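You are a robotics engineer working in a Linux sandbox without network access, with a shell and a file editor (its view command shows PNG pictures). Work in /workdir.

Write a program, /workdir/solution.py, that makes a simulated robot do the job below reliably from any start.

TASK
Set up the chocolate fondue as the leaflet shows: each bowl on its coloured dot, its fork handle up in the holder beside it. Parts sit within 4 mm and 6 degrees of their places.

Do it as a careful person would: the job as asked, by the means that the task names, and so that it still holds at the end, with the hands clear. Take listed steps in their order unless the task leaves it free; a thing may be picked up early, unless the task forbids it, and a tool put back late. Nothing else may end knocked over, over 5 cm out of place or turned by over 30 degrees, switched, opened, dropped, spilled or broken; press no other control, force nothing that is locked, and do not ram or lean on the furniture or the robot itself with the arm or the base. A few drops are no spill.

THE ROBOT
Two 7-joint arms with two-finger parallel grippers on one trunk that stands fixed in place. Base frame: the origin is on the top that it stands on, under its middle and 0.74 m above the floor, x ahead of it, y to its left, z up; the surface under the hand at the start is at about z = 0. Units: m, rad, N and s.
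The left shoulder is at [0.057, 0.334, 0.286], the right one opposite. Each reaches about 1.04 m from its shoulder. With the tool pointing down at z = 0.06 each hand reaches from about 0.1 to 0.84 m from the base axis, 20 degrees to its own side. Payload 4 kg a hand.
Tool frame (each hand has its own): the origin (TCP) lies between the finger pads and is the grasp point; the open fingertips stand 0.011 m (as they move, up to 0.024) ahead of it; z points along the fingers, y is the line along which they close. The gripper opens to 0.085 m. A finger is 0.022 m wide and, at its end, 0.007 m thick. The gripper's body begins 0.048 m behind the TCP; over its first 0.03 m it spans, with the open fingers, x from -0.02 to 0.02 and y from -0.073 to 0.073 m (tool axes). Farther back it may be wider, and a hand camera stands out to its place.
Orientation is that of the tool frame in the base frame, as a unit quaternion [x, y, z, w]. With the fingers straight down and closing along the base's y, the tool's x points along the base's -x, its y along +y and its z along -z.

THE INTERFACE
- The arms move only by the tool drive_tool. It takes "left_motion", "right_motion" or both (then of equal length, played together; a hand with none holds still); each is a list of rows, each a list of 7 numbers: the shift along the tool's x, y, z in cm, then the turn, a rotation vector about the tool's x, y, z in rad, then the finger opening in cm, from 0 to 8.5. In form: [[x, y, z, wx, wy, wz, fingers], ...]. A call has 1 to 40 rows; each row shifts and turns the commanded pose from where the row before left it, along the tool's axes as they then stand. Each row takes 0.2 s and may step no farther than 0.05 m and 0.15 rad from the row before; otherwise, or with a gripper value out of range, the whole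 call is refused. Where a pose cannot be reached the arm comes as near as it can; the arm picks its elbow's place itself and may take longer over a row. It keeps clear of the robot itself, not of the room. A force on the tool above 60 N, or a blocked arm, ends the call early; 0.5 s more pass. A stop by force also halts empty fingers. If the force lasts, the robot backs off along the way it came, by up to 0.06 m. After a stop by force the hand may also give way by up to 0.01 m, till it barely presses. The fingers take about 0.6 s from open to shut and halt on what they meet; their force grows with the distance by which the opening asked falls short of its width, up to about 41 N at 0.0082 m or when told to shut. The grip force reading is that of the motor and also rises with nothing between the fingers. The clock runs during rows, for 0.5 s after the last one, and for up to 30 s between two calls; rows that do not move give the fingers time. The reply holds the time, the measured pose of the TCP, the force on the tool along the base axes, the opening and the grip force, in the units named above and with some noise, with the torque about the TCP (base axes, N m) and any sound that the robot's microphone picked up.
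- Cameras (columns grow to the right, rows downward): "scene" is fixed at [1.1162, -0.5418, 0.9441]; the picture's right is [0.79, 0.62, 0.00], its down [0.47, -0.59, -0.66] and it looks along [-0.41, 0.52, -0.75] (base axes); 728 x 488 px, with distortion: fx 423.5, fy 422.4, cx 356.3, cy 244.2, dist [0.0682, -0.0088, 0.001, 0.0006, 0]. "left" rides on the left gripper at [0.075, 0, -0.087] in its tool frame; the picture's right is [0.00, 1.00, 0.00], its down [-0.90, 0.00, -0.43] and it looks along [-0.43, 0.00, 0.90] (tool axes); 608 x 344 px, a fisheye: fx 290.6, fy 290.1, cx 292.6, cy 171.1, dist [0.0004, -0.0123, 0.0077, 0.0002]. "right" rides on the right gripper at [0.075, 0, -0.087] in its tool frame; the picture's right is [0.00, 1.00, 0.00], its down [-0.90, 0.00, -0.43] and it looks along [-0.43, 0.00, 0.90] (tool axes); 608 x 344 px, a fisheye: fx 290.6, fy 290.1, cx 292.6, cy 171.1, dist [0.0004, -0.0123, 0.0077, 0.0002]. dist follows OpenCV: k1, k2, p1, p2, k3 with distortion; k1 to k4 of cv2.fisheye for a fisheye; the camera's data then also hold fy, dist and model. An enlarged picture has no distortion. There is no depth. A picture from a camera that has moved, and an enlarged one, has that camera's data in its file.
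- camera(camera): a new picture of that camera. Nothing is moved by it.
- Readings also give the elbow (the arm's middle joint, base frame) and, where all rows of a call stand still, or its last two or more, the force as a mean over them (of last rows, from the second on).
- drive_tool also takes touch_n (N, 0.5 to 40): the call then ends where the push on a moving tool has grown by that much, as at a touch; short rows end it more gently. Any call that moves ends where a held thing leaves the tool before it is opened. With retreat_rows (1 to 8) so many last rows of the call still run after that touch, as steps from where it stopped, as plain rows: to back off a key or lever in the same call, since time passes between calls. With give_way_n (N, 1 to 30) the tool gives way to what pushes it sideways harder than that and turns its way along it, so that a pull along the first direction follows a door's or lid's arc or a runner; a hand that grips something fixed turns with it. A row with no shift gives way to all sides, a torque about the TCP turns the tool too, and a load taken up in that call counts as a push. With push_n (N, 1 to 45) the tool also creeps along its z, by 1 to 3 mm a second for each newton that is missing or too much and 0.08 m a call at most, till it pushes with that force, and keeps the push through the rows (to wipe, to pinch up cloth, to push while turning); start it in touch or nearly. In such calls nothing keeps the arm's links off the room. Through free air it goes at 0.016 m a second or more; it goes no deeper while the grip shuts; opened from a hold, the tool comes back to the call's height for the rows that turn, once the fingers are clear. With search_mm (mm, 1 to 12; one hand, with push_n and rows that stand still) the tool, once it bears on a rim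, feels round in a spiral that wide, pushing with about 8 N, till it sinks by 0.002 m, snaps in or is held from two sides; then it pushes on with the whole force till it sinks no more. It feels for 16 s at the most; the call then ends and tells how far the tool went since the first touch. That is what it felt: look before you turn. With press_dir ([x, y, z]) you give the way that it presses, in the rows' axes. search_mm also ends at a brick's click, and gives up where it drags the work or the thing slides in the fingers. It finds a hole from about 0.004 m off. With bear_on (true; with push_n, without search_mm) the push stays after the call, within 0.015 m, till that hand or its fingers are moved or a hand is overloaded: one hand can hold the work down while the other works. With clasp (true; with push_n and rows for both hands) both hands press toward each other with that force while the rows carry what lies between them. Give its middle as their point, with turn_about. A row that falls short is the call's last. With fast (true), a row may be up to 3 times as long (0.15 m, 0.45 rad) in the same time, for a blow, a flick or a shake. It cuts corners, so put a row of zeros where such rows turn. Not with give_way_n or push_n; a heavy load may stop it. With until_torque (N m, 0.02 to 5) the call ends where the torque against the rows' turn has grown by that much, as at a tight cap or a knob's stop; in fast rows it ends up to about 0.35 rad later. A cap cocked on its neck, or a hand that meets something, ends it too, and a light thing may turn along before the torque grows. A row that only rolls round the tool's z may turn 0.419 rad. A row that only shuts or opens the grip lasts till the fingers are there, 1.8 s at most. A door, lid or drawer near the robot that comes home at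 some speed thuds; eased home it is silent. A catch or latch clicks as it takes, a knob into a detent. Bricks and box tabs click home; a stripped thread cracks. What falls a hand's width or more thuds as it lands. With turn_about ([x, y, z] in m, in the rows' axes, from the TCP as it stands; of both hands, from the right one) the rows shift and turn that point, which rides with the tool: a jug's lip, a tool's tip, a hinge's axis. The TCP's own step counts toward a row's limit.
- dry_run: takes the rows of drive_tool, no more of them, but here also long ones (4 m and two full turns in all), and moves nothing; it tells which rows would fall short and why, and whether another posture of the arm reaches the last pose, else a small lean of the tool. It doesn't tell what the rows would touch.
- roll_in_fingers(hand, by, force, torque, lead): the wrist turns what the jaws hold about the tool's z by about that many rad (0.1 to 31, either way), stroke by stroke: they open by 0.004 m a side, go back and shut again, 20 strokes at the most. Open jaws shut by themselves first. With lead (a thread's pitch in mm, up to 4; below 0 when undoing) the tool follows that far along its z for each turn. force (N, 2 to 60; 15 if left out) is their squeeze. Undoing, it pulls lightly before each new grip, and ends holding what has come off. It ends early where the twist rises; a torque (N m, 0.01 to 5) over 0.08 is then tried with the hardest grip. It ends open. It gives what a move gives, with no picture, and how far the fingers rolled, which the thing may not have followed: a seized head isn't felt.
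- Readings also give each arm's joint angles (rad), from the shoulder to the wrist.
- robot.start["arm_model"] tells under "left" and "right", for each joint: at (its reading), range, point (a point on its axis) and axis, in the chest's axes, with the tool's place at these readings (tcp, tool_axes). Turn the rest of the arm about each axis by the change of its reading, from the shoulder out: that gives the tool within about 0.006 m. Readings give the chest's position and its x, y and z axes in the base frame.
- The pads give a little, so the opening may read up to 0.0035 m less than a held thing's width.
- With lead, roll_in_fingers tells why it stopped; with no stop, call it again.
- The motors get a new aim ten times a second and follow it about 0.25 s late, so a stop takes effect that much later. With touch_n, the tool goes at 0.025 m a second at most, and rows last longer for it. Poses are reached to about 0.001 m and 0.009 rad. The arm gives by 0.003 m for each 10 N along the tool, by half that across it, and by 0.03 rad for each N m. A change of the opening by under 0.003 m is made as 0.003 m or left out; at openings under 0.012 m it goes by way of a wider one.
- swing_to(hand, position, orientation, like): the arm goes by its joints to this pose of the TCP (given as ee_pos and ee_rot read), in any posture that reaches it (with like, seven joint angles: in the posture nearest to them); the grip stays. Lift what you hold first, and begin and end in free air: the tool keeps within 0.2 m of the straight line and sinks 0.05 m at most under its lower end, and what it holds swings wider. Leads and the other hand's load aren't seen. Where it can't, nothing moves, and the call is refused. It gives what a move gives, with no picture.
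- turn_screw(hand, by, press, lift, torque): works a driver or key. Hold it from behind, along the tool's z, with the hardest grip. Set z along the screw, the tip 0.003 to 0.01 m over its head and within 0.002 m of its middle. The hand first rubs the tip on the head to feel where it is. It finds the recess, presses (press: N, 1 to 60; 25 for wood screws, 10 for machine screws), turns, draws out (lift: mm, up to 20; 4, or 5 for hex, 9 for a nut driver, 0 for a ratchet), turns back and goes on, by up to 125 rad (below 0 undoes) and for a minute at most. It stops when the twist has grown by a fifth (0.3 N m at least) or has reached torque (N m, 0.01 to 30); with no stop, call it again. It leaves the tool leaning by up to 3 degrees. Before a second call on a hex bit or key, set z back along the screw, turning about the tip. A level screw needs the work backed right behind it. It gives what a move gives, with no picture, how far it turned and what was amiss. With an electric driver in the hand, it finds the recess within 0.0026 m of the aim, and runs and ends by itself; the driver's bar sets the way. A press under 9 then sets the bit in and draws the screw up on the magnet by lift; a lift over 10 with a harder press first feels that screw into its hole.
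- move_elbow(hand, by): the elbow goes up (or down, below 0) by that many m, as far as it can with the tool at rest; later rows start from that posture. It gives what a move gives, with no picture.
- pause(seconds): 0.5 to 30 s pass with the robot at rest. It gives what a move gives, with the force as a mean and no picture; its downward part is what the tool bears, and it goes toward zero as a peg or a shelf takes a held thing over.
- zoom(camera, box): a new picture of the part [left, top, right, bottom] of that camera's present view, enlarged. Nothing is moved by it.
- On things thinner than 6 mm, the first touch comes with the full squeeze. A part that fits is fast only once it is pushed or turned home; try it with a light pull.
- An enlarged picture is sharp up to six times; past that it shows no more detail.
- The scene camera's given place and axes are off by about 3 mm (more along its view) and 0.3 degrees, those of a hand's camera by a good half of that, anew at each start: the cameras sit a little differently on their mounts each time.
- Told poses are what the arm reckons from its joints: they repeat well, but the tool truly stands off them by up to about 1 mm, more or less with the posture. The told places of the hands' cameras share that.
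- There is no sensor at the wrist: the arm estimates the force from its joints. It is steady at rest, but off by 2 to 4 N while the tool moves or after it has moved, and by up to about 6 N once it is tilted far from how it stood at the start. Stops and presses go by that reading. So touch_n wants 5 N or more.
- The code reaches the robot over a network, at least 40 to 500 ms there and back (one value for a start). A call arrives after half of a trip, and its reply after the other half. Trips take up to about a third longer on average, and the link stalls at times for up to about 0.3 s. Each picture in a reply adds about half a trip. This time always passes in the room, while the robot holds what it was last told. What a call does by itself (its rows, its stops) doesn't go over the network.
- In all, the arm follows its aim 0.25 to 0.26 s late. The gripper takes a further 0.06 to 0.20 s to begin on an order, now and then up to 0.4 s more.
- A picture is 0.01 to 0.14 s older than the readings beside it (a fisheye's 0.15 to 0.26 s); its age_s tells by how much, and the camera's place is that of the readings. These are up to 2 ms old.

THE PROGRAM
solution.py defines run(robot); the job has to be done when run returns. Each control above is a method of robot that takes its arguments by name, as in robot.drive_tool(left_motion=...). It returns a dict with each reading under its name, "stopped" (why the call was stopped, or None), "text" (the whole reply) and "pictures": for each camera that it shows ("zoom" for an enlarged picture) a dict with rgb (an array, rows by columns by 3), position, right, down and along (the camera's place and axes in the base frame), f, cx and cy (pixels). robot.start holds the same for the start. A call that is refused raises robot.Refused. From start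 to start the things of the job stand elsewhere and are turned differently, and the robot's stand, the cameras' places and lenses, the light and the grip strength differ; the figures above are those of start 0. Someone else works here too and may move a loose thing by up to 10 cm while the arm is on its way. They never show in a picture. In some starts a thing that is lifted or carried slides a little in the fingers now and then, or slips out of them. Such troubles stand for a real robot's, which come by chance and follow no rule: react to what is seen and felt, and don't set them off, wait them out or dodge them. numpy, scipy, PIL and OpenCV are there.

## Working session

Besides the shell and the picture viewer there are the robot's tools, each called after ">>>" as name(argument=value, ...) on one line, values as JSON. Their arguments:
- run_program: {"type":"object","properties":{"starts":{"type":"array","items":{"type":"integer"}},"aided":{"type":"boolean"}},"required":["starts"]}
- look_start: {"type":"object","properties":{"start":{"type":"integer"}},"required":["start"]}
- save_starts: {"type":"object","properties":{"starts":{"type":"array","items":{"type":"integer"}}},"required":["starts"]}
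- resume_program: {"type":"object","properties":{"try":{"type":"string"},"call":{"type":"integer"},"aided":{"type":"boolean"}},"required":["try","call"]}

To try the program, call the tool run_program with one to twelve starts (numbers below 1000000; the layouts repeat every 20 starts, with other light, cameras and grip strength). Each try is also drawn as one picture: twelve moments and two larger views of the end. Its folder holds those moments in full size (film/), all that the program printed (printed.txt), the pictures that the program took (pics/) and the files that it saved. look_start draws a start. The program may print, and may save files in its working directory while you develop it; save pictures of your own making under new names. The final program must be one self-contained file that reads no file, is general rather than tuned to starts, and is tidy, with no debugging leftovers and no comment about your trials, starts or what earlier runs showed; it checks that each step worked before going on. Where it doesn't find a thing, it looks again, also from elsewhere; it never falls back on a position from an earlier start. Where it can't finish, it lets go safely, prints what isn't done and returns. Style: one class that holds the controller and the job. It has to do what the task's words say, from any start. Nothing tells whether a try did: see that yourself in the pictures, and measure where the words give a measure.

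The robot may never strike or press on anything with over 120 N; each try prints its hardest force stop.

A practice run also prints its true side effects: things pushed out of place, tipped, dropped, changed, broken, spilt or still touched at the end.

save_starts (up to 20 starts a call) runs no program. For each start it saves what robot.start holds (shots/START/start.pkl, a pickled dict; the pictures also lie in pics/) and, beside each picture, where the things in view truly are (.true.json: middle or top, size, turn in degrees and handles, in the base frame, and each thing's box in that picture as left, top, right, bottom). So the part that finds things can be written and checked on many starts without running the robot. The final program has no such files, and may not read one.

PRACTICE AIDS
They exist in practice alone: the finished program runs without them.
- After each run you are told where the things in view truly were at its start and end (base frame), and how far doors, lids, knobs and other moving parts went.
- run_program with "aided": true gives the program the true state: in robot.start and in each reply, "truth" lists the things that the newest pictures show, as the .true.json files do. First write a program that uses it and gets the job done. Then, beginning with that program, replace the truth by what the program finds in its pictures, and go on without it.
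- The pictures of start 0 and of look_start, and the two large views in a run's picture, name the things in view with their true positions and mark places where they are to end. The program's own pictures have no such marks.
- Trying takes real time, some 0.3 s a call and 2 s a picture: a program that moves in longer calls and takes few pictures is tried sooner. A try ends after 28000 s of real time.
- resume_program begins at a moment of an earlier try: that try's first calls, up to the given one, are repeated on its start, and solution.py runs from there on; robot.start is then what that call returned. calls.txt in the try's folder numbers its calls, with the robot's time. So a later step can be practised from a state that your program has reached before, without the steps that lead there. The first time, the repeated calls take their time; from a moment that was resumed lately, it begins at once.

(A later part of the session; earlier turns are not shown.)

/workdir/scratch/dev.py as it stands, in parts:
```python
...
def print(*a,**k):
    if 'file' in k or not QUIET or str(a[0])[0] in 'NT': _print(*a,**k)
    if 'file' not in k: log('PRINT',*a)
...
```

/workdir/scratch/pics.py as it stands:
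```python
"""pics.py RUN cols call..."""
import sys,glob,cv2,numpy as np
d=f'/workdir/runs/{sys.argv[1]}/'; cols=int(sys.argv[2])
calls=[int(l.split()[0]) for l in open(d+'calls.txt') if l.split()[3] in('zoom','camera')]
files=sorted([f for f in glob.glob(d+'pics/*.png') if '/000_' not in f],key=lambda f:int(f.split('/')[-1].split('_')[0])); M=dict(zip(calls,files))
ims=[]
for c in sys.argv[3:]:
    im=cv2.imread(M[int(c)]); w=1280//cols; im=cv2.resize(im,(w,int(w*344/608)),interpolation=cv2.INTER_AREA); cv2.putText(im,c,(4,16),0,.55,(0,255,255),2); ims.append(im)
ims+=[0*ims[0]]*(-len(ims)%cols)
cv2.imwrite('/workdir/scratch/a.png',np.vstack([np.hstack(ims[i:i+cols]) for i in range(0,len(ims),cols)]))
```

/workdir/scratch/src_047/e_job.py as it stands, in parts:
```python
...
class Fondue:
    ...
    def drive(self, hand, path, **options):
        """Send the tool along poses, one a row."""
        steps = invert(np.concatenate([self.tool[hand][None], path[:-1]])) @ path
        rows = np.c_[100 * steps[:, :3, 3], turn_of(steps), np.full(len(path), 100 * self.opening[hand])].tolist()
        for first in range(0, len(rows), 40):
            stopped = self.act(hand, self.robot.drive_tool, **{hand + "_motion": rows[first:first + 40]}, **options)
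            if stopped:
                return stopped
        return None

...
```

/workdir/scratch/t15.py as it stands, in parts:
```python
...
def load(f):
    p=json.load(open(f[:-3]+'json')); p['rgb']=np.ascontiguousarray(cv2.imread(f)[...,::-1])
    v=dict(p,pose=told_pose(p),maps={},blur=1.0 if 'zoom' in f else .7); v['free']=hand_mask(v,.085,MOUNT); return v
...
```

>>> run_program(starts=[708,703,715,712,706,700,704,710,711,713,716,719])

```text
start 708: the program ran to its end; ended at 1147 s after 478 calls; force stops 0; side effects: none; picture: runs/047_start708/film.png
truly, at the start (base frame, m): fondue board middle [0.398, 0.09, 0.032], turned 46.0 degrees; black leg middle [0.308, -0.242, 0.049], turned 46.0 degrees; black leg middle [0.341, -0.208, 0.049], turned 46.0 degrees; black leg middle [0.374, -0.174, 0.049], turned 46.0 degrees; pink tealight middle [0.158, -0.191, 0.013], turned -154.0 degrees; pot ring middle [0.255, -0.133, 0.01], turned 46.0 degrees; fondue pot middle [0.223, -0.281, 0.036], turned 46.0 degrees; red dip bowl middle [0.803, 0.254, 0.023], turned 41.0 degrees; red fondue fork middle [0.649, 0.213, 0.023], turned 42.0 degrees; green dip bowl middle [0.726, 0.244, 0.023], turned 41.0 degrees; green fondue fork middle [0.604, 0.174, 0.023], turned 42.0 degrees; yellow dip bowl middle [0.741, 0.324, 0.023], turned 41.0 degrees; yellow fondue fork middle [0.672, 0.233, 0.023], turned 42.0 degrees; blue dip bowl middle [0.665, 0.314, 0.023], turned 41.0 degrees; blue fondue fork middle [0.626, 0.194, 0.023], turned 42.0 degrees; fondue set leaflet middle [0.253, 0.277, 0.133], turned 41.0 degrees
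truly, at the end (base frame, m): fondue board middle [0.398, 0.09, 0.032], turned 46.0 degrees; black leg middle [0.358, 0.129, 0.062], turned 46.0 degrees; black leg middle [0.384, 0.037, 0.062], turned 46.0 degrees; black leg middle [0.451, 0.105, 0.062], turned 46.0 degrees; pink tealight middle [0.398, 0.09, 0.026], turned -168.0 degrees; pot ring middle [0.393, 0.096, 0.098], turned 45.0 degrees; fondue pot middle [0.399, 0.09, 0.105], turned 31.0 degrees; red dip bowl middle [0.347, -0.018, 0.036], turned 57.0 degrees; red fondue fork middle [0.401, -0.015, 0.104], turned -50.0 degrees; green dip bowl middle [0.291, 0.039, 0.036], turned -109.0 degrees; green fondue fork middle [0.293, 0.092, 0.104], turned -49.0 degrees; yellow dip bowl middle [0.447, 0.198, 0.036], turned 42.0 degrees; yellow fondue fork middle [0.391, 0.192, 0.104], turned -48.0 degrees; blue dip bowl middle [0.505, 0.142, 0.036], turned 27.0 degrees; blue fondue fork middle [0.5, 0.086, 0.104], turned -32.0 degrees; fondue set leaflet middle [0.253, 0.277, 0.133], turned 41.0 degrees
blue fork: the blue fork doesn't stand in its place
blue fork: the blue fork doesn't stand in its place
yellow fork: the yellow fork doesn't stand in its place
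yellow fork: the yellow fork doesn't stand in its place
yellow fork: the yellow fork doesn't stand in its place
The fondue is set up.

start 703: the simulator could not run this start; take another

start 715: the program ran to its end; ended at 915 s after 412 calls; force stops 0; side effects: none; picture: runs/047_start715/film.png
truly, at the start (base frame, m): fondue board middle [0.58, -0.01, 0.032], turned 90.0 degrees; black leg middle [0.735, -0.303, 0.049], turned 103.0 degrees; black leg middle [0.725, -0.257, 0.049], turned 103.0 degrees; black leg middle [0.714, -0.211, 0.049], turned 103.0 degrees; pink tealight middle [0.601, -0.412, 0.013], turned -132.0 degrees; pot ring middle [0.616, -0.289, 0.01], turned 103.0 degrees; fondue pot middle [0.723, -0.396, 0.036], turned 103.0 degrees; red dip bowl middle [0.672, 0.43, 0.023], turned 86.0 degrees; red fondue fork middle [0.591, 0.294, 0.023], turned 86.0 degrees; green dip bowl middle [0.624, 0.37, 0.023], turned 86.0 degrees; green fondue fork middle [0.586, 0.234, 0.023], turned 86.0 degrees; yellow dip bowl middle [0.579, 0.437, 0.023], turned 86.0 degrees; yellow fondue fork middle [0.593, 0.324, 0.023], turned 86.0 degrees; blue dip bowl middle [0.531, 0.377, 0.023], turned 86.0 degrees; blue fondue fork middle [0.588, 0.264, 0.023], turned 86.0 degrees; fondue set leaflet middle [0.295, -0.06, 0.133], turned 99.0 degrees
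truly, at the end (base frame, m): fondue board middle [0.58, -0.01, 0.032], turned 90.0 degrees; black leg middle [0.608, 0.038, 0.062], turned 117.0 degrees; black leg middle [0.524, -0.01, 0.062], turned 102.0 degrees; black leg middle [0.608, -0.058, 0.062], turned 103.0 degrees; pink tealight middle [0.581, -0.01, 0.026], turned -133.0 degrees; pot ring middle [0.572, -0.01, 0.098], turned 90.0 degrees; fondue pot middle [0.579, -0.011, 0.105], turned 119.0 degrees; red dip bowl middle [0.621, -0.122, 0.036], turned 85.0 degrees; red fondue fork middle [0.656, -0.083, 0.104], turned -11.0 degrees; green dip bowl middle [0.54, -0.122, 0.036], turned 86.0 degrees; green fondue fork middle [0.504, -0.083, 0.104], turned -12.0 degrees; yellow dip bowl middle [0.541, 0.102, 0.036], turned 54.0 degrees; yellow fondue fork middle [0.503, 0.058, 0.104], turned -28.0 degrees; blue dip bowl middle [0.619, 0.102, 0.036], turned 85.0 degrees; blue fondue fork middle [0.656, 0.057, 0.104], turned -5.0 degrees; toy boat middle [0.5, -0.55, 0.018], turned 160.0 degrees
yellow fork: the yellow fork doesn't stand in its place
yellow fork: the yellow fork doesn't stand in its place
The fondue is set up.

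start 712: the program ran to its end; ended at 1038 s after 487 calls; force stops 0; side effects: none; picture: runs/047_start712/film.png
truly, at the start (base frame, m): fondue board middle [0.48, -0.01, 0.032], turned 90.0 degrees; black leg middle [0.639, -0.302, 0.049], turned 89.0 degrees; black leg middle [0.64, -0.255, 0.049], turned 89.0 degrees; black leg middle [0.641, -0.208, 0.049], turned 89.0 degrees; pink tealight middle [0.475, -0.356, 0.013], turned -41.0 degrees; pot ring middle [0.526, -0.26, 0.01], turned 89.0 degrees; fondue pot middle [0.604, -0.39, 0.036], turned 89.0 degrees; red dip bowl middle [0.571, 0.428, 0.023], turned 89.0 degrees; red fondue fork middle [0.497, 0.288, 0.023], turned 89.0 degrees; green dip bowl middle [0.526, 0.365, 0.023], turned 89.0 degrees; green fondue fork middle [0.495, 0.228, 0.023], turned 89.0 degrees; yellow dip bowl middle [0.478, 0.43, 0.023], turned 89.0 degrees; yellow fondue fork middle [0.498, 0.318, 0.023], turned 89.0 degrees; blue dip bowl middle [0.433, 0.367, 0.023], turned 89.0 degrees; blue fondue fork middle [0.496, 0.258, 0.023], turned 89.0 degrees; fork tray middle [0.501, 0.338, 0.012], turned 89.0 degrees
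truly, at the end (base frame, m): fondue board middle [0.48, -0.01, 0.032], turned 90.0 degrees; black leg middle [0.508, -0.058, 0.062], turned 89.0 degrees; black leg middle [0.508, 0.038, 0.062], turned 106.0 degrees; pink tealight middle [0.48, -0.01, 0.026], turned -40.0 degrees; pot ring middle [0.472, -0.01, 0.098], turned 90.0 degrees; fondue pot middle [0.48, -0.012, 0.105], turned 119.0 degrees; red dip bowl middle [0.52, -0.122, 0.036], turned 133.0 degrees; red fondue fork middle [0.555, -0.082, 0.104], turned -22.0 degrees; green dip bowl middle [0.441, -0.123, 0.036], turned 90.0 degrees; green fondue fork middle [0.403, -0.082, 0.104], turned -22.0 degrees; yellow dip bowl middle [0.44, 0.102, 0.036], turned 58.0 degrees; yellow fondue fork middle [0.402, 0.058, 0.104], turned -40.0 degrees; blue dip bowl middle [0.52, 0.102, 0.036], turned 89.0 degrees; blue fondue fork middle [0.556, 0.057, 0.104], turned -4.0 degrees; toy boat middle [0.4, -0.55, 0.018], turned 160.0 degrees; fork tray middle [0.501, 0.339, 0.012], turned 89.0 degrees
green fork: the green fork doesn't stand in its place
green fork: the green fork doesn't stand in its place
blue fork: the blue fork doesn't stand in its place
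blue fork: the blue fork doesn't stand in its place
The fondue is set up.

start 706: the program ran to its end; ended at 1212 s after 524 calls; force stops 0; side effects: none; picture: runs/047_start706/film.png
truly, at the start (base frame, m): fondue board middle [0.456, -0.003, 0.032], turned 86.0 degrees; black leg middle [0.574, -0.305, 0.049], turned 101.0 degrees; black leg middle [0.565, -0.259, 0.049], turned 101.0 degrees; black leg middle [0.555, -0.213, 0.049], turned 101.0 degrees; pink tealight middle [0.467, -0.407, 0.013], turned 121.0 degrees; pot ring middle [0.455, -0.289, 0.01], turned 101.0 degrees; fondue pot middle [0.559, -0.398, 0.036], turned 101.0 degrees; red dip bowl middle [0.609, 0.427, 0.023], turned 95.0 degrees; red fondue fork middle [0.552, 0.279, 0.023], turned 96.0 degrees; green dip bowl middle [0.572, 0.359, 0.023], turned 95.0 degrees; green fondue fork middle [0.558, 0.219, 0.023], turned 96.0 degrees; yellow dip bowl middle [0.516, 0.418, 0.023], turned 95.0 degrees; yellow fondue fork middle [0.55, 0.308, 0.023], turned 96.0 degrees; blue dip bowl middle [0.48, 0.35, 0.023], turned 95.0 degrees; blue fondue fork middle [0.555, 0.249, 0.023], turned 96.0 degrees; fondue set leaflet middle [0.193, -0.051, 0.133], turned 83.0 degrees
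truly, at the end (base frame, m): fondue board middle [0.456, -0.003, 0.032], turned 86.0 degrees; black leg middle [0.401, 0.001, 0.062], turned 112.0 degrees; black leg middle [0.48, -0.053, 0.062], turned 112.0 degrees; black leg middle [0.487, 0.043, 0.062], turned 99.0 degrees; pink tealight middle [0.456, -0.003, 0.026], turned 115.0 degrees; pot ring middle [0.448, -0.002, 0.098], turned 86.0 degrees; fondue pot middle [0.457, -0.002, 0.105], turned 98.0 degrees; red dip bowl middle [0.487, -0.118, 0.036], turned 162.0 degrees; red fondue fork middle [0.528, -0.076, 0.104], turned -28.0 degrees; green dip bowl middle [0.408, -0.111, 0.036], turned 92.0 degrees; green fondue fork middle [0.375, -0.069, 0.104], turned -13.0 degrees; yellow dip bowl middle [0.424, 0.112, 0.036], turned 42.0 degrees; yellow fondue fork middle [0.384, 0.072, 0.104], turned -49.0 degrees; blue dip bowl middle [0.504, 0.106, 0.036], turned 73.0 degrees; blue fondue fork middle [0.535, 0.059, 0.104], turned -37.0 degrees; toy boat middle [0.4, -0.55, 0.018], turned 160.0 degrees
red fork: the red fork doesn't stand in its place
red fork: the red fork doesn't stand in its place
green fork: the green fork doesn't stand in its place
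green fork: the green fork doesn't stand in its place
yellow fork: the yellow fork doesn't stand in its place
yellow fork: the yellow fork doesn't stand in its place
yellow fork: the yellow fork doesn't stand in its place
The fondue is set up.

start 700: the program ran to its end; ended at 1123 s after 547 calls; force stops 0; side effects: none; picture: runs/047_start700/film.png
truly, at the start (base frame, m): fondue board middle [0.55, -0.007, 0.032], turned 94.0 degrees; black leg middle [0.75, -0.308, 0.049], turned 92.0 degrees; black leg middle [0.749, -0.261, 0.049], turned 92.0 degrees; black leg middle [0.747, -0.214, 0.049], turned 92.0 degrees; pink tealight middle [0.614, -0.4, 0.013], turned 92.0 degrees; pot ring middle [0.635, -0.272, 0.01], turned 92.0 degrees; fondue pot middle [0.721, -0.397, 0.036], turned 92.0 degrees; red dip bowl middle [0.742, 0.414, 0.023], turned 81.0 degrees; red fondue fork middle [0.65, 0.285, 0.023], turned 82.0 degrees; green dip bowl middle [0.689, 0.358, 0.023], turned 81.0 degrees; green fondue fork middle [0.641, 0.225, 0.023], turned 82.0 degrees; yellow dip bowl middle [0.65, 0.429, 0.023], turned 81.0 degrees; yellow fondue fork middle [0.655, 0.314, 0.023], turned 82.0 degrees; blue dip bowl middle [0.597, 0.372, 0.023], turned 81.0 degrees; blue fondue fork middle [0.645, 0.255, 0.023], turned 82.0 degrees; fork tray middle [0.66, 0.334, 0.012], turned 81.0 degrees
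truly, at the end (base frame, m): fondue board middle [0.55, -0.007, 0.032], turned 94.0 degrees; black leg middle [0.574, 0.043, 0.062], turned 96.0 degrees; black leg middle [0.582, -0.053, 0.062], turned 96.0 degrees; black leg middle [0.495, -0.012, 0.062], turned 93.0 degrees; pink tealight middle [0.55, -0.008, 0.026], turned 97.0 degrees; pot ring middle [0.542, -0.008, 0.098], turned 94.0 degrees; fondue pot middle [0.55, -0.007, 0.105], turned 112.0 degrees; red dip bowl middle [0.599, -0.117, 0.036], turned 10.0 degrees; red fondue fork middle [0.631, -0.074, 0.104], turned -16.0 degrees; green dip bowl middle [0.519, -0.121, 0.036], turned 85.0 degrees; green fondue fork middle [0.48, -0.085, 0.104], turned -1.0 degrees; yellow dip bowl middle [0.502, 0.102, 0.036], turned 71.0 degrees; yellow fondue fork middle [0.468, 0.056, 0.104], turned -18.0 degrees; blue dip bowl middle [0.581, 0.107, 0.036], turned 85.0 degrees; blue fondue fork middle [0.619, 0.071, 0.104], turned 24.0 degrees; toy boat middle [0.5, -0.55, 0.018], turned 160.0 degrees
red fork: the red fork doesn't stand in its place
green fork: the green fork doesn't stand in its place
green fork: the green fork doesn't stand in its place
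blue fork: the blue fork doesn't stand in its place
blue fork: the blue fork doesn't stand in its place
blue fork: the blue fork doesn't stand in its place
yellow fork: the yellow fork doesn't stand in its place
The fondue is set up.

start 704: the program ran to its end; ended at 980 s after 443 calls; force stops 0; side effects: none; picture: runs/047_start704/film.png
truly, at the start (base frame, m): fondue board middle [0.5, 0.045, 0.032], turned 85.0 degrees; black leg middle [0.692, -0.268, 0.049], turned 94.0 degrees; black leg middle [0.689, -0.221, 0.049], turned 94.0 degrees; black leg middle [0.686, -0.174, 0.049], turned 94.0 degrees; pink tealight middle [0.558, -0.364, 0.013], turned 94.0 degrees; pot ring middle [0.549, -0.222, 0.01], turned 27.0 degrees; fondue pot middle [0.664, -0.358, 0.036], turned 94.0 degrees; red dip bowl middle [0.672, 0.47, 0.023], turned 96.0 degrees; red fondue fork middle [0.616, 0.321, 0.023], turned 96.0 degrees; green dip bowl middle [0.636, 0.402, 0.023], turned 96.0 degrees; green fondue fork middle [0.622, 0.262, 0.023], turned 96.0 degrees; yellow dip bowl middle [0.579, 0.461, 0.023], turned 96.0 degrees; yellow fondue fork middle [0.613, 0.351, 0.023], turned 96.0 degrees; blue dip bowl middle [0.543, 0.393, 0.023], turned 96.0 degrees; blue fondue fork middle [0.619, 0.292, 0.023], turned 96.0 degrees; fondue set leaflet middle [0.254, -0.052, 0.133], turned 87.0 degrees
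truly, at the end (base frame, m): fondue board middle [0.5, 0.045, 0.032], turned 85.0 degrees; black leg middle [0.445, 0.049, 0.062], turned 119.0 degrees; black leg middle [0.524, -0.005, 0.062], turned 88.0 degrees; black leg middle [0.532, 0.091, 0.062], turned 90.0 degrees; pink tealight middle [0.5, 0.045, 0.026], turned 104.0 degrees; pot ring middle [0.504, 0.051, 0.098], turned -34.0 degrees; fondue pot middle [0.501, 0.046, 0.105], turned 89.0 degrees; red dip bowl middle [0.531, -0.07, 0.036], turned 166.0 degrees; red fondue fork middle [0.569, -0.034, 0.104], turned -25.0 degrees; green dip bowl middle [0.452, -0.064, 0.036], turned 92.0 degrees; green fondue fork middle [0.419, -0.021, 0.104], turned -10.0 degrees; yellow dip bowl middle [0.469, 0.159, 0.036], turned 105.0 degrees; yellow fondue fork middle [0.428, 0.118, 0.104], turned -37.0 degrees; blue dip bowl middle [0.549, 0.154, 0.036], turned 76.0 degrees; blue fondue fork middle [0.581, 0.106, 0.104], turned -17.0 degrees; toy boat middle [0.45, -0.5, 0.018], turned 160.0 degrees
green fork: the green fork doesn't stand in its place
green fork: the green fork doesn't stand in its place
yellow fork: the yellow fork doesn't stand in its place
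The fondue is set up.

start 710: the program ran to its end; ended at 942 s after 458 calls; force stops 0; side effects: none; picture: runs/047_start710/film.png
truly, at the start (base frame, m): fondue board middle [0.471, -0.012, 0.032], turned 89.0 degrees; black leg middle [0.592, -0.305, 0.049], turned 93.0 degrees; black leg middle [0.589, -0.258, 0.049], turned 93.0 degrees; black leg middle [0.587, -0.212, 0.049], turned 93.0 degrees; pink tealight middle [0.434, -0.381, 0.013], turned -170.0 degrees; pot ring middle [0.476, -0.272, 0.01], turned 93.0 degrees; fondue pot middle [0.565, -0.395, 0.036], turned 93.0 degrees; red dip bowl middle [0.567, 0.442, 0.023], turned 107.0 degrees; red fondue fork middle [0.54, 0.286, 0.023], turned 107.0 degrees; green dip bowl middle [0.544, 0.369, 0.023], turned 107.0 degrees; green fondue fork middle [0.557, 0.229, 0.023], turned 107.0 degrees; yellow dip bowl middle [0.478, 0.416, 0.023], turned 107.0 degrees; yellow fondue fork middle [0.531, 0.315, 0.023], turned 107.0 degrees; blue dip bowl middle [0.455, 0.342, 0.023], turned 107.0 degrees; blue fondue fork middle [0.549, 0.257, 0.023], turned 107.0 degrees; fondue set leaflet middle [0.203, 0.045, 0.133], turned 100.0 degrees
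truly, at the end (base frame, m): fondue board middle [0.471, -0.012, 0.032], turned 89.0 degrees; black leg middle [0.415, -0.01, 0.062], turned 93.0 degrees; black leg middle [0.498, -0.06, 0.062], turned 93.0 degrees; black leg middle [0.499, 0.036, 0.062], turned 91.0 degrees; pink tealight middle [0.471, -0.011, 0.026], turned -171.0 degrees; pot ring middle [0.463, -0.012, 0.098], turned 89.0 degrees; fondue pot middle [0.471, -0.014, 0.105], turned 69.0 degrees; red dip bowl middle [0.509, -0.124, 0.036], turned 5.0 degrees; red fondue fork middle [0.544, -0.085, 0.104], turned -25.0 degrees; green dip bowl middle [0.429, -0.123, 0.036], turned 105.0 degrees; green fondue fork middle [0.393, -0.082, 0.104], turned -24.0 degrees; yellow dip bowl middle [0.432, 0.1, 0.036], turned 90.0 degrees; yellow fondue fork middle [0.394, 0.057, 0.104], turned -36.0 degrees; blue dip bowl middle [0.513, 0.1, 0.036], turned 76.0 degrees; blue fondue fork middle [0.548, 0.054, 0.104], turned -6.0 degrees; toy boat middle [0.4, -0.55, 0.018], turned 160.0 degrees
red bowl: the fingers didn't close on the red bowl
The fondue is set up.

start 711: the program ran to its end; ended at 1222 s after 563 calls; force stops 0; side effects: none; picture: runs/047_start711/film.png
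truly, at the start (base frame, m): fondue board middle [0.566, -0.006, 0.032], turned 89.0 degrees; black leg middle [0.725, -0.315, 0.049], turned 88.0 degrees; black leg middle [0.727, -0.268, 0.049], turned 88.0 degrees; black leg middle [0.729, -0.221, 0.049], turned 88.0 degrees; pink tealight middle [0.582, -0.396, 0.013], turned 88.0 degrees; pot ring middle [0.613, -0.27, 0.01], turned 88.0 degrees; fondue pot middle [0.676, -0.406, 0.036], turned 4.0 degrees; red dip bowl middle [0.723, 0.424, 0.023], turned 86.0 degrees; red fondue fork middle [0.642, 0.287, 0.023], turned 86.0 degrees; green dip bowl middle [0.676, 0.363, 0.023], turned 86.0 degrees; green fondue fork middle [0.638, 0.227, 0.023], turned 86.0 degrees; yellow dip bowl middle [0.63, 0.431, 0.023], turned 86.0 degrees; yellow fondue fork middle [0.645, 0.317, 0.023], turned 86.0 degrees; blue dip bowl middle [0.583, 0.37, 0.023], turned 86.0 degrees; blue fondue fork middle [0.64, 0.257, 0.023], turned 86.0 degrees; fondue set leaflet middle [0.295, -0.011, 0.133], turned 101.0 degrees
truly, at the end (base frame, m): fondue board middle [0.566, -0.006, 0.032], turned 89.0 degrees; black leg middle [0.593, -0.054, 0.062], turned 87.0 degrees; black leg middle [0.594, 0.042, 0.062], turned 87.0 degrees; black leg middle [0.511, -0.005, 0.062], turned 87.0 degrees; pink tealight middle [0.567, -0.005, 0.026], turned 101.0 degrees; pot ring middle [0.559, -0.006, 0.098], turned 90.0 degrees; fondue pot middle [0.565, -0.006, 0.105], turned 5.0 degrees; red dip bowl middle [0.605, -0.118, 0.036], turned 86.0 degrees; red fondue fork middle [0.641, -0.08, 0.104], turned -13.0 degrees; green dip bowl middle [0.525, -0.117, 0.036], turned -80.0 degrees; green fondue fork middle [0.489, -0.078, 0.104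], turned -2.0 degrees; yellow dip bowl middle [0.529, 0.107, 0.036], turned 70.0 degrees; yellow fondue fork middle [0.491, 0.062, 0.104], turned -5.0 degrees; blue dip bowl middle [0.608, 0.105, 0.036], turned 121.0 degrees; blue fondue fork middle [0.645, 0.062, 0.104], turned 42.0 degrees; toy boat middle [0.5, -0.55, 0.018], turned 160.0 degrees
blue bowl: the fingers didn't close on the blue bowl
green fork: the green fork doesn't stand in its place
green fork: the green fork doesn't stand in its place
green fork: the green fork doesn't stand in its place
green fork: the green fork doesn't stand in its place
green fork: the green fork doesn't stand in its place
blue fork: the blue fork doesn't stand in its place
blue fork: the blue fork doesn't stand in its place
yellow fork: the yellow fork doesn't stand in its place
yellow fork: the yellow fork doesn't stand in its place
The fondue is set up.

start 713: the program ran to its end; ended at 1164 s after 484 calls; force stops 0; side effects: none; picture: runs/047_start713/film.png
truly, at the start (base frame, m): fondue board middle [0.58, -0.01, 0.032], turned 90.0 degrees; black leg middle [0.72, -0.3, 0.049], turned 90.0 degrees; black leg middle [0.72, -0.253, 0.049], turned 90.0 degrees; black leg middle [0.72, -0.206, 0.049], turned 90.0 degrees; pink tealight middle [0.555, -0.353, 0.013], turned 11.0 degrees; pot ring middle [0.606, -0.259, 0.01], turned 90.0 degrees; fondue pot middle [0.709, -0.393, 0.036], turned -143.0 degrees; red dip bowl middle [0.665, 0.403, 0.023], turned 81.0 degrees; red fondue fork middle [0.573, 0.274, 0.023], turned 81.0 degrees; green dip bowl middle [0.613, 0.347, 0.023], turned 81.0 degrees; green fondue fork middle [0.564, 0.215, 0.023], turned 81.0 degrees; yellow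 dip bowl middle [0.573, 0.418, 0.023], turned 81.0 degrees; yellow fondue fork middle [0.578, 0.303, 0.023], turned 81.0 degrees; blue dip bowl middle [0.521, 0.361, 0.023], turned 81.0 degrees; blue fondue fork middle [0.568, 0.244, 0.023], turned 81.0 degrees; fondue set leaflet middle [0.304, -0.085, 0.133], turned 91.0 degrees
truly, at the end (base frame, m): fondue board middle [0.58, -0.01, 0.032], turned 90.0 degrees; black leg middle [0.524, -0.01, 0.062], turned 95.0 degrees; black leg middle [0.608, 0.038, 0.062], turned 91.0 degrees; black leg middle [0.608, -0.058, 0.062], turned 92.0 degrees; pink tealight middle [0.58, -0.01, 0.026], turned 11.0 degrees; pot ring middle [0.572, -0.01, 0.098], turned 90.0 degrees; fondue pot middle [0.58, -0.009, 0.105], turned -127.0 degrees; red dip bowl middle [0.62, -0.121, 0.036], turned 81.0 degrees; red fondue fork middle [0.656, -0.082, 0.104], turned -12.0 degrees; green dip bowl middle [0.54, -0.122, 0.036], turned 81.0 degrees; green fondue fork middle [0.504, -0.083, 0.104], turned -11.0 degrees; yellow dip bowl middle [0.539, 0.102, 0.036], turned -123.0 degrees; yellow fondue fork middle [0.503, 0.059, 0.104], turned -33.0 degrees; blue dip bowl middle [0.621, 0.103, 0.036], turned 66.0 degrees; blue fondue fork middle [0.656, 0.058, 0.104], turned -6.0 degrees; toy boat middle [0.5, -0.55, 0.018], turned 160.0 degrees
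yellow bowl: the yellow bowl slipped out
blue fork: the blue fork doesn't stand in its place
blue fork: the blue fork doesn't stand in its place
yellow fork: the yellow fork doesn't stand in its place
yellow fork: the yellow fork doesn't stand in its place
yellow fork: the yellow fork doesn't stand in its place
yellow fork: the yellow fork doesn't stand in its place
The fondue is set up.

start 716: the program ran to its end; ended at 907 s after 435 calls; force stops 0; side effects: none; picture: runs/047_start716/film.png
truly, at the start (base frame, m): fondue board middle [0.48, -0.014, 0.032], turned 91.0 degrees; black leg middle [0.592, -0.31, 0.049], turned 91.0 degrees; black leg middle [0.591, -0.263, 0.049], turned 91.0 degrees; black leg middle [0.59, -0.216, 0.049], turned 91.0 degrees; pink tealight middle [0.454, -0.4, 0.013], turned 91.0 degrees; pot ring middle [0.477, -0.272, 0.01], turned 91.0 degrees; fondue pot middle [0.561, -0.398, 0.036], turned 91.0 degrees; red dip bowl middle [0.633, 0.43, 0.023], turned 84.0 degrees; red fondue fork middle [0.548, 0.296, 0.023], turned 84.0 degrees; green dip bowl middle [0.583, 0.371, 0.023], turned 84.0 degrees; green fondue fork middle [0.541, 0.237, 0.023], turned 84.0 degrees; yellow dip bowl middle [0.54, 0.44, 0.023], turned 84.0 degrees; yellow fondue fork middle [0.551, 0.326, 0.023], turned 84.0 degrees; blue dip bowl middle [0.491, 0.381, 0.023], turned 84.0 degrees; blue fondue fork middle [0.545, 0.266, 0.023], turned 84.0 degrees; pot tray middle [0.514, -0.323, 0.013], turned 91.0 degrees
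truly, at the end (base frame, m): fondue board middle [0.48, -0.014, 0.032], turned 91.0 degrees; black leg middle [0.509, -0.062, 0.062], turned 92.0 degrees; black leg middle [0.424, -0.016, 0.062], turned 92.0 degrees; black leg middle [0.507, 0.034, 0.062], turned 91.0 degrees; pink tealight middle [0.48, -0.014, 0.026], turned 77.0 degrees; pot ring middle [0.472, -0.015, 0.098], turned 91.0 degrees; fondue pot middle [0.481, -0.014, 0.105], turned 77.0 degrees; red dip bowl middle [0.522, -0.125, 0.036], turned 11.0 degrees; red fondue fork middle [0.556, -0.085, 0.104], turned -28.0 degrees; green dip bowl middle [0.442, -0.127, 0.036], turned 85.0 degrees; green fondue fork middle [0.405, -0.089, 0.104], turned -12.0 degrees; yellow dip bowl middle [0.438, 0.096, 0.036], turned 99.0 degrees; yellow fondue fork middle [0.401, 0.051, 0.104], turned -34.0 degrees; blue dip bowl middle [0.517, 0.099, 0.036], turned 85.0 degrees; blue fondue fork middle [0.554, 0.054, 0.104], turned -4.0 degrees; toy boat middle [0.4, -0.55, 0.018], turned 160.0 degrees
blue fork: the blue fork doesn't stand in its place
blue fork: the blue fork doesn't stand in its place
The fondue is set up.

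start 719: the program ran to its end; ended at 1629 s after 613 calls; force stops 0; side effects: none; picture: runs/047_start719/film.png
truly, at the start (base frame, m): fondue board middle [0.579, -0.009, 0.032], turned -98.0 degrees; black leg middle [0.717, -0.316, 0.049], turned 99.0 degrees; black leg middle [0.71, -0.27, 0.049], turned 99.0 degrees; black leg middle [0.702, -0.224, 0.049], turned 99.0 degrees; pink tealight middle [0.595, -0.394, 0.013], turned 140.0 degrees; pot ring middle [0.599, -0.295, 0.01], turned 99.0 degrees; fondue pot middle [0.699, -0.408, 0.036], turned 99.0 degrees; red dip bowl middle [0.683, 0.425, 0.023], turned 80.0 degrees; red fondue fork middle [0.59, 0.296, 0.023], turned 81.0 degrees; green dip bowl middle [0.63, 0.369, 0.023], turned 80.0 degrees; green fondue fork middle [0.58, 0.237, 0.023], turned 81.0 degrees; yellow dip bowl middle [0.591, 0.44, 0.023], turned 80.0 degrees; yellow fondue fork middle [0.595, 0.326, 0.023], turned 81.0 degrees; blue dip bowl middle [0.538, 0.385, 0.023], turned 80.0 degrees; blue fondue fork middle [0.585, 0.267, 0.023], turned 81.0 degrees; fondue set leaflet middle [0.341, -0.085, 0.133], turned 88.0 degrees
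truly, at the end (base frame, m): fondue board middle [0.667, 0.012, 0.032], turned -98.0 degrees; black leg middle [0.646, 0.063, 0.062], turned -171.0 degrees; black leg middle [0.722, 0.004, 0.062], turned -165.0 degrees; black leg middle [0.633, -0.032, 0.062], turned 101.0 degrees; pink tealight middle [0.667, 0.011, 0.026], turned 147.0 degrees; pot ring middle [0.662, 0.006, 0.098], turned 142.0 degrees; fondue pot middle [0.666, 0.011, 0.105], turned 79.0 degrees; red dip bowl middle [0.643, 0.128, 0.036], turned -93.0 degrees; red fondue fork middle [0.6, 0.089, 0.104], turned -17.0 degrees; green dip bowl middle [0.722, 0.117, 0.036], turned -109.0 degrees; green fondue fork middle [0.753, 0.068, 0.104], turned 15.0 degrees; yellow dip bowl middle [0.691, -0.105, 0.036], turned 58.0 degrees; yellow fondue fork middle [0.735, -0.068, 0.104], turned 96.0 degrees; blue dip bowl middle [0.612, -0.094, 0.036], turned -16.0 degrees; blue fondue fork middle [0.582, -0.05, 0.104], turned 1.0 degrees; toy boat middle [0.5, -0.55, 0.018], turned 160.0 degrees
getting ready: the board is not where it was
leg 2: the left arm finds no free way
green fork: the green fork doesn't stand in its place
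green fork: the green fork doesn't stand in its place
green fork: the green fork doesn't stand in its place
green fork: the green fork doesn't stand in its place
green fork: the green fork doesn't stand in its place
red fork: the red fork doesn't stand in its place
red fork: the red fork doesn't stand in its place
red fork: the red fork doesn't stand in its place
red fork: the red fork doesn't stand in its place
The fondue is set up.
```

```bash
cd /workdir/scratch; cat score.py; python3 score.py <<'EOF'
708 398 90 46 347 -18 401 -15 291 39 293 92 447 198 391 192 505 142 500 86
715 580 -10 90 621 -122 656 -83 540 -122 504 -83 541 102 503 58 619 102 656 57
712 480 -10 90 520 -122 555 -82 441 -123 403 -82 440 102 402 58 520 102 556 57
706 456 -3 86 487 -118 528 -76 408 -111 375 -69 424 112 384 72 504 106 535 59
700 550 -7 94 599 -117 631 -74 519 -121 480 -85 502 102 468 56 581 107 619 71
704 500 45 85 531 -70 569 -34 452 -64 419 -21 469 159 428 118 549 154 581 106
710 471 -12 89 509 -124 544 -85 429 -123 393 -82 432 100 394 57 513 100 548 54
711 566 -6 89 605 -118 641 -80 525 -117 489 -78 529 107 491 62 608 105 645 62
713 580 -10 90 620 -121 656 -82 540 -122 504 -83 539 102 503 59 621 103 656 58
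716 480 -14 91 522 -125 556 -85 442 -127 405 -89 438 96 401 51 517 99 554 54
719 667 12 -98 643 128 600 89 722 117 753 68 691 -105 735 -68 612 -94 582 -50
EOF
grep -o "^[0-9]* \|sw [0-9]*\|\] \[.*" k1n.txt | tr '\n' ' ' | sed "s/\] \['The fondue is set up.'\]/OK/g" | cut -c1-1800; echo; cut -c1-200 k4n.txt | grep -v "set up.'\] \[\]" | tail -12; wc -l k1n.txt k4n.txt
```

```text
"""lines: start  bx by yaw  then red,green,yellow,blue: bowl x y fork x y (mm)"""
import sys,numpy as np
D=np.array([(40,-112),(76,-70),(-40,-112),(-76,-70),(-40,112),(-76,70),(40,112),(76,70)])@[1,1j]
for l in sys.stdin:
    a=list(map(float,l.split()))
    if not a: continue
    p=np.reshape(a[4:],(-1,2))@[1,1j]-complex(*a[1:3]); y=np.radians(a[3]-90)
    fit=np.angle((p[::2]*D[::2].conj()).sum()*np.exp(-1j*y)); 
    e=abs(p-D*np.exp(1j*y)); e2=abs(p-D*np.exp(1j*(y+np.clip(fit,-.0087,.0087))))
    print(int(a[0]),'bowls',e2[::2].round(1),'forks',e[1::2].round(1),'with yaw from bowls',e2[1::2].round(1))
708 bowls [1.  0.9 1.  0.2] forks [3.6 1.8 1.5 2. ] with yaw from bowls [2.8 2.2 2.2 1.4]
715 bowls [0.8 0.2 1.2 0.8] forks [3.  3.  2.2 3. ] with yaw from bowls [3.2 2.9 2.  3.2]
712 bowls [0.3 1.1 0.3 0.3] forks [2.2 2.2 2.8 3. ] with yaw from bowls [2.5 2.2 2.6 3.2]
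706 bowls [0.6 0.7 0.6 0.4] forks [2.4 1.5 1.1 3. ] with yaw from bowls [2.9 1.9 1.5 2.9]
700 bowls [1.5 0.8 0.5 0.8] forks [2.5 3.  2.  3.5] with yaw from bowls [2.9 2.5 1.4 2.9]
704 bowls [0.2 0.8 0.8 0.6] forks [2.7 3.  4.1 2.3] with yaw from bowls [3.5 2.2 3.2 2.8]
710 bowls [0.7 0.5 0.9 0.7] forks [2.4 1.6 3.2 2.7] with yaw from bowls [2.7 1.5 2.9 2.9]
711 bowls [1.  0.9 1.3 0.4] forks [2.7 3.3 3.3 1.9] with yaw from bowls [2.8 3.2 3.2 2. ]
713 bowls [1.  0.2 0.8 1.5] forks [2.  3.  1.4 2. ] with yaw from bowls [2.1 2.9 1.3 2.1]
716 bowls [0.4 0.4 1.2 0.6] forks [2.6 3.7 4.1 3.4] with yaw from bowls [3.  3.4 3.7 3.6]
719 bowls [0.5 0.4 0.6 0.6] forks [3.3 2.9 2.5 3.3] with yaw from bowls [3.2 3.  2.4 3.2]
23  sw 2 OK [] 28  sw 4 OK [] 0  sw 2 OK [] 1  sw 5 OK [] 2  sw 6 OK [] 4  sw 6 OK [] 5  sw 4 OK [] 6  sw 5 OK [] 7  sw 5 OK [] 9  sw 11 OK [] 10  sw 4 OK [] 11  sw 9 OK [] 12  sw 6 OK [] 13  sw 1 OK [] 14  sw 4 OK ['tight left None None'] 15  sw 6 OK [] 16  sw 2 OK [] 17  sw 3 OK [] 18  sw 3 OK [] 19  sw 7 OK ['tight left None None'] 

23 l(0.5)-128r-173l(0.3)-128r-15l(0.5)-105l-105l(0.3)-120r22 ['The fondue is set up.'] ['tight left None yellow fork']
0 l(0.5)-94r102l(0.2)-79r-26l(0.5)-94l-86l(0.5)-108l-108 ['The fondue is set up.'] ['tight left None red fork']
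1 l(0.4)-98r-53l(0.3)-90r-30l(0.3)-98l105l(0.5)-120l98 ['The fondue is set up.'] ['noway right None 6', 'tight right None green fork']
4 l(0.6)-103r145l(0.6)-88l-95l(0.5)-73l107l(0.5)-125r17 ['The fondue is set up.'] ['noway left None 6', 'noway left None 6']
10 l(0.6)-99r119l(0.5)-91r126l(0.4)-91r-24l(0.5)-129l-121 ['The fondue is set up.'] ['noway right None 6']
12 l(0.3)37r-53l(0.3)-98r120l(0.3)-90r68l(0.5)-105r0 ['The fondue is set up.'] ['noway right None 6', 'tight left None green fork', 'tight right None green fork', 'noway left None 6', 'noway left None
  20 k1n.txt
  20 k4n.txt
  40 total
```

View /workdir/runs/047_start719/film.png

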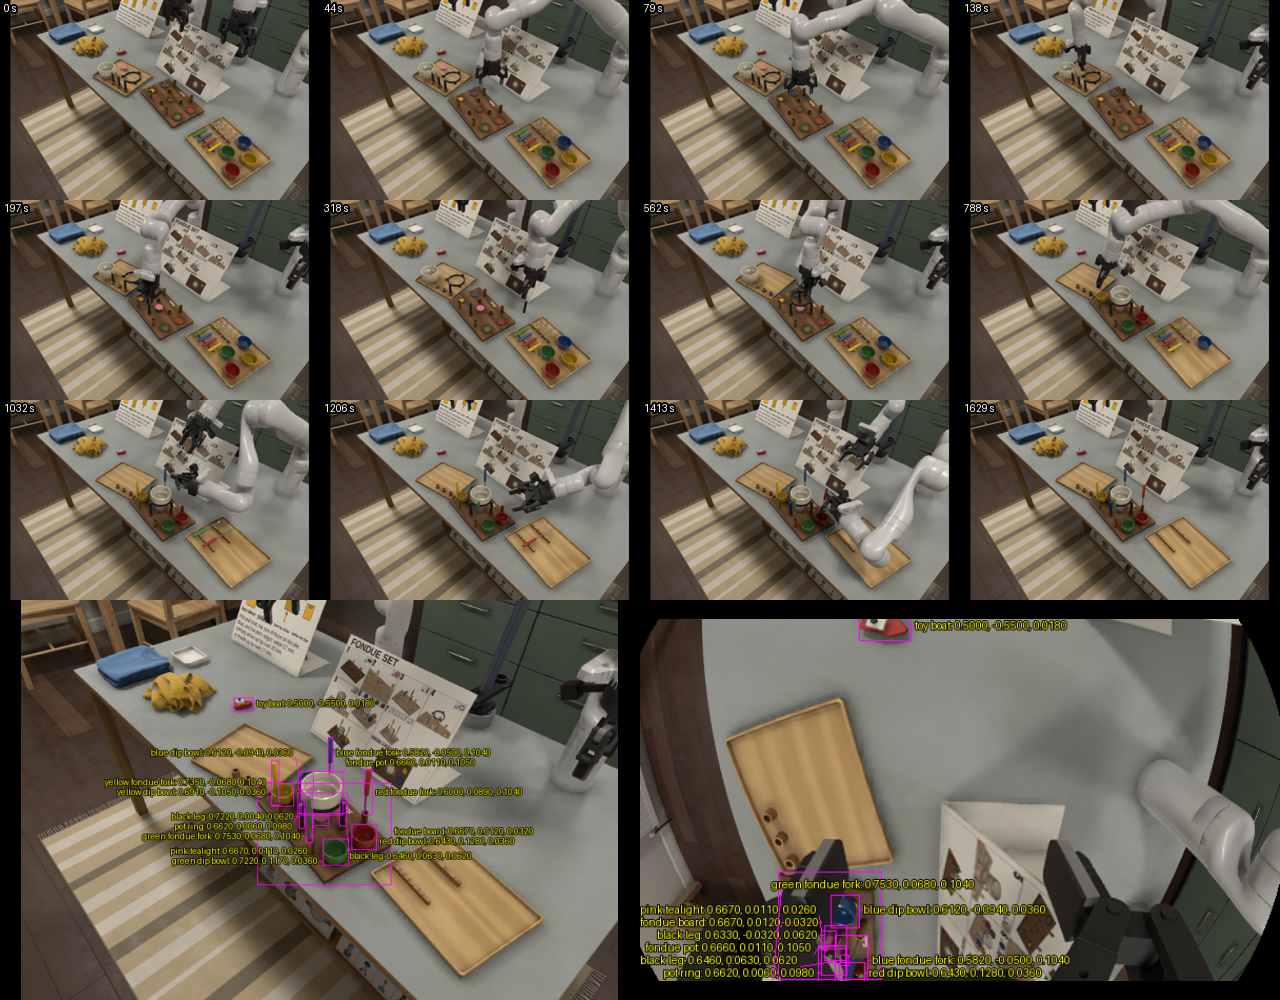

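```bash
cd /workdir; for d in runs/0[34]*_start*; do s=${d##*start}; m=$((s%20)); if [ $m = 4 -o $m = 16 ] && [ -f $d/log.txt ]; then echo -n "$d: "; grep calib $d/log.txt | awk '{printf "%s %s %s %s | ", $3, $(NF-2),$(NF-1),$NF}'; echo; fi; done; python3 - <<'EOF'
import json
for n in (4,16):
    T=json.load(open(f'/workdir/shots/{n}/pics/000_scene.true.json'))['things'][0]; print({k:T[k] for k in T if k!='box'})
EOF
for s in 710 711; do grep "zoom\|camera" runs/047_start$s/calls.txt | awk '$1>150 && $1<290{printf "%s%s ",$1,substr($4,1,1)}'; echo; done; grep "zoom\|camera\|swing" runs/047_start719/calls.txt | awk '$1>80 && $1<170{printf "%s%s ",$1,substr($4,1,1)}'
```

```text
runs/030_start216: calib [-0.02, -0.03, 1.19] | calib [-0.05, -0.03, 1.26] | 
runs/032_start4: calib [0.0, -0.01, -4.5] | calib [0.01, -0.01, -4.53] | 
runs/036_start16: calib [0.01, -0.0, 1.17] | calib [0.0, -0.02, 1.13] | 
runs/038_start4: calib [0.0, -0.01, -4.5] | calib [-0.01, 0.02, -4.54] | 
runs/042_start4: calib [0.01, -0.01, -4.5] | calib [0.0, -0.01, -4.54] | 
{'name': 'fondue board', 'centre': [0.5, 0.045, 0.032], 'size': [0.3, 0.19, 0.063], 'yaw': 85.0, 'tilt': 0, 'foot_top_z': [0.0, 0.063]}
{'name': 'fondue board', 'centre': [0.48, -0.014, 0.032], 'size': [0.3, 0.19, 0.063], 'yaw': 91.0, 'tilt': 0, 'foot_top_z': [0.0, 0.063]}
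154z 163z 165z 169z 177z 186z 188z 190z 200c 202c 204z 212z 221z 223z 225z 233z 242z 244z 246z 254z 263z 265z 268z 278z 280z 
155z 157z 160z 168z 177z 179z 182z 190z 199z 201z 203z 211z 220z 222z 224z 234c 236c 238z 246z 255z 257z 259z 269z 271z 285z 287z 
84z 86z 88z 96z 103c 105c 107z 115z 118c 120c 122z 124z 126z 135z 137z 140c 142c 144z 146c 148c 150z 158z 167z 169z 
```

```bash
cd /workdir/scratch; python3 pics.py 043_start710 3 190 200 204; cp a.png p1.png; python3 pics.py 047_start710 3 190 200 204; cp a.png p1.png; python3 pics.py 047_start711 3 224 234 238; cp a.png p2.png; python3 pics.py 047_start719 3 88 96 103 107 115 118; python3 -c "
import cv2,numpy as np
cv2.imwrite('a.png',np.vstack([cv2.imread(f) for f in ('p1.png','p2.png','a.png')]))" ; python3 score.py <<'EOF'
704 500 45 85.48 531 -70 569 -34 452 -64 419 -21 469 159 428 118 549 154 581 106
716 480 -14 91.19 522 -125 556 -85 442 -127 405 -89 438 96 401 51 517 99 554 54
EOF
sed -n 190,200p ../runs/047_start710/calls.txt | tr '\n' ';'; echo; sed -n 224,234p ../runs/047_start711/calls.txt | tr '\n' ';'; echo; sed -n 86,125p ../runs/047_start719/calls.txt | sed 's/drive_tool/d/' | tr '\n' ';'
```

```text
704 bowls [0.4 0.7 0.8 0.6] forks [3.5 2.2 3.3 2.8] with yaw from bowls [3.6 2.1 3.1 2.9]
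716 bowls [0.4 0.4 1.2 0.6] forks [3.  3.5 3.7 3.6] with yaw from bowls [3.  3.4 3.7 3.6]
190 403.0 s zoom;191 404.6 s drive_tool;192 405.9 s drive_tool;193 407.9 s drive_tool;194 409.7 s drive_tool;195 410.8 s drive_tool;196 412.3 s drive_tool;197 414.0 s drive_tool;198 416.1 s drive_tool;199 417.3 s drive_tool;200 417.3 s camera;
224 463.9 s zoom;225 465.1 s drive_tool;226 466.5 s drive_tool;227 468.5 s drive_tool;228 470.3 s drive_tool;229 471.3 s drive_tool;230 472.3 s drive_tool;231 474.1 s drive_tool;232 476.1 s drive_tool;233 477.7 s drive_tool;234 477.8 s camera;
86 215.8 s zoom;87 223.1 s d;88 223.5 s zoom;89 225.8 s d;90 227.7 s d;91 229.9 s d;92 231.9 s d;93 233.2 s d;94 235.7 s d;95 240.1 s d;96 240.5 s zoom;97 274.3 s d;98 280.1 s d;99 281.4 s d;100 283.5 s d;101 288.1 s d;102 290.9 s d;103 291.3 s camera;104 294.4 s d;105 294.8 s camera;106 318.1 s d;107 318.5 s zoom;108 320.5 s d;109 322.2 s d;110 324.5 s d;111 326.3 s d;112 327.7 s d;113 330.0 s d;114 333.9 s d;115 334.3 s zoom;116 338.5 s d;117 340.2 s d;118 340.6 s camera;119 346.6 s d;120 346.9 s camera;121 350.0 s d;122 350.3 s zoom;123 358.4 s d;124 358.7 s zoom;125 362.4 s d;Traceback (most recent call last):
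  File "/workdir/scratch/pics.py", line 4, in <module>
    calls=[int(l.split()[0]) for l in open(d+'calls.txt') if l.split()[3] in('zoom','camera')]
                                      ~~~~^^^^^^^^^^^^^^^
FileNotFoundError: [Errno 2] No such file or directory: '/workdir/runs/043_start710/calls.txt'
```

View /workdir/scratch/a.png

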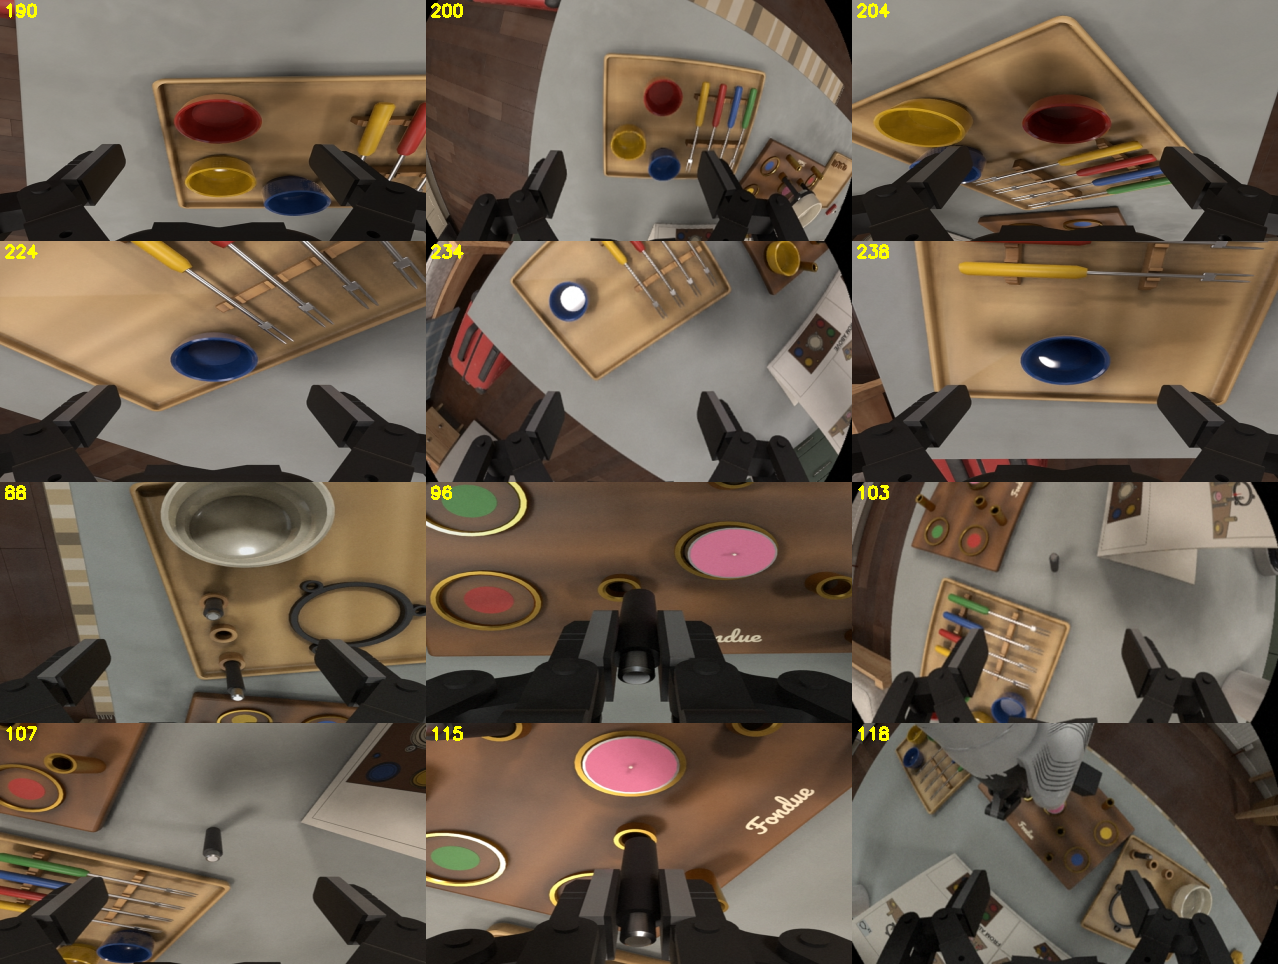

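>>> save_starts(starts=[719])

```text
shots/719: start.pkl, pics/000_scene.true.json, pics/000_right.true.json, pics/000_left.true.json
```

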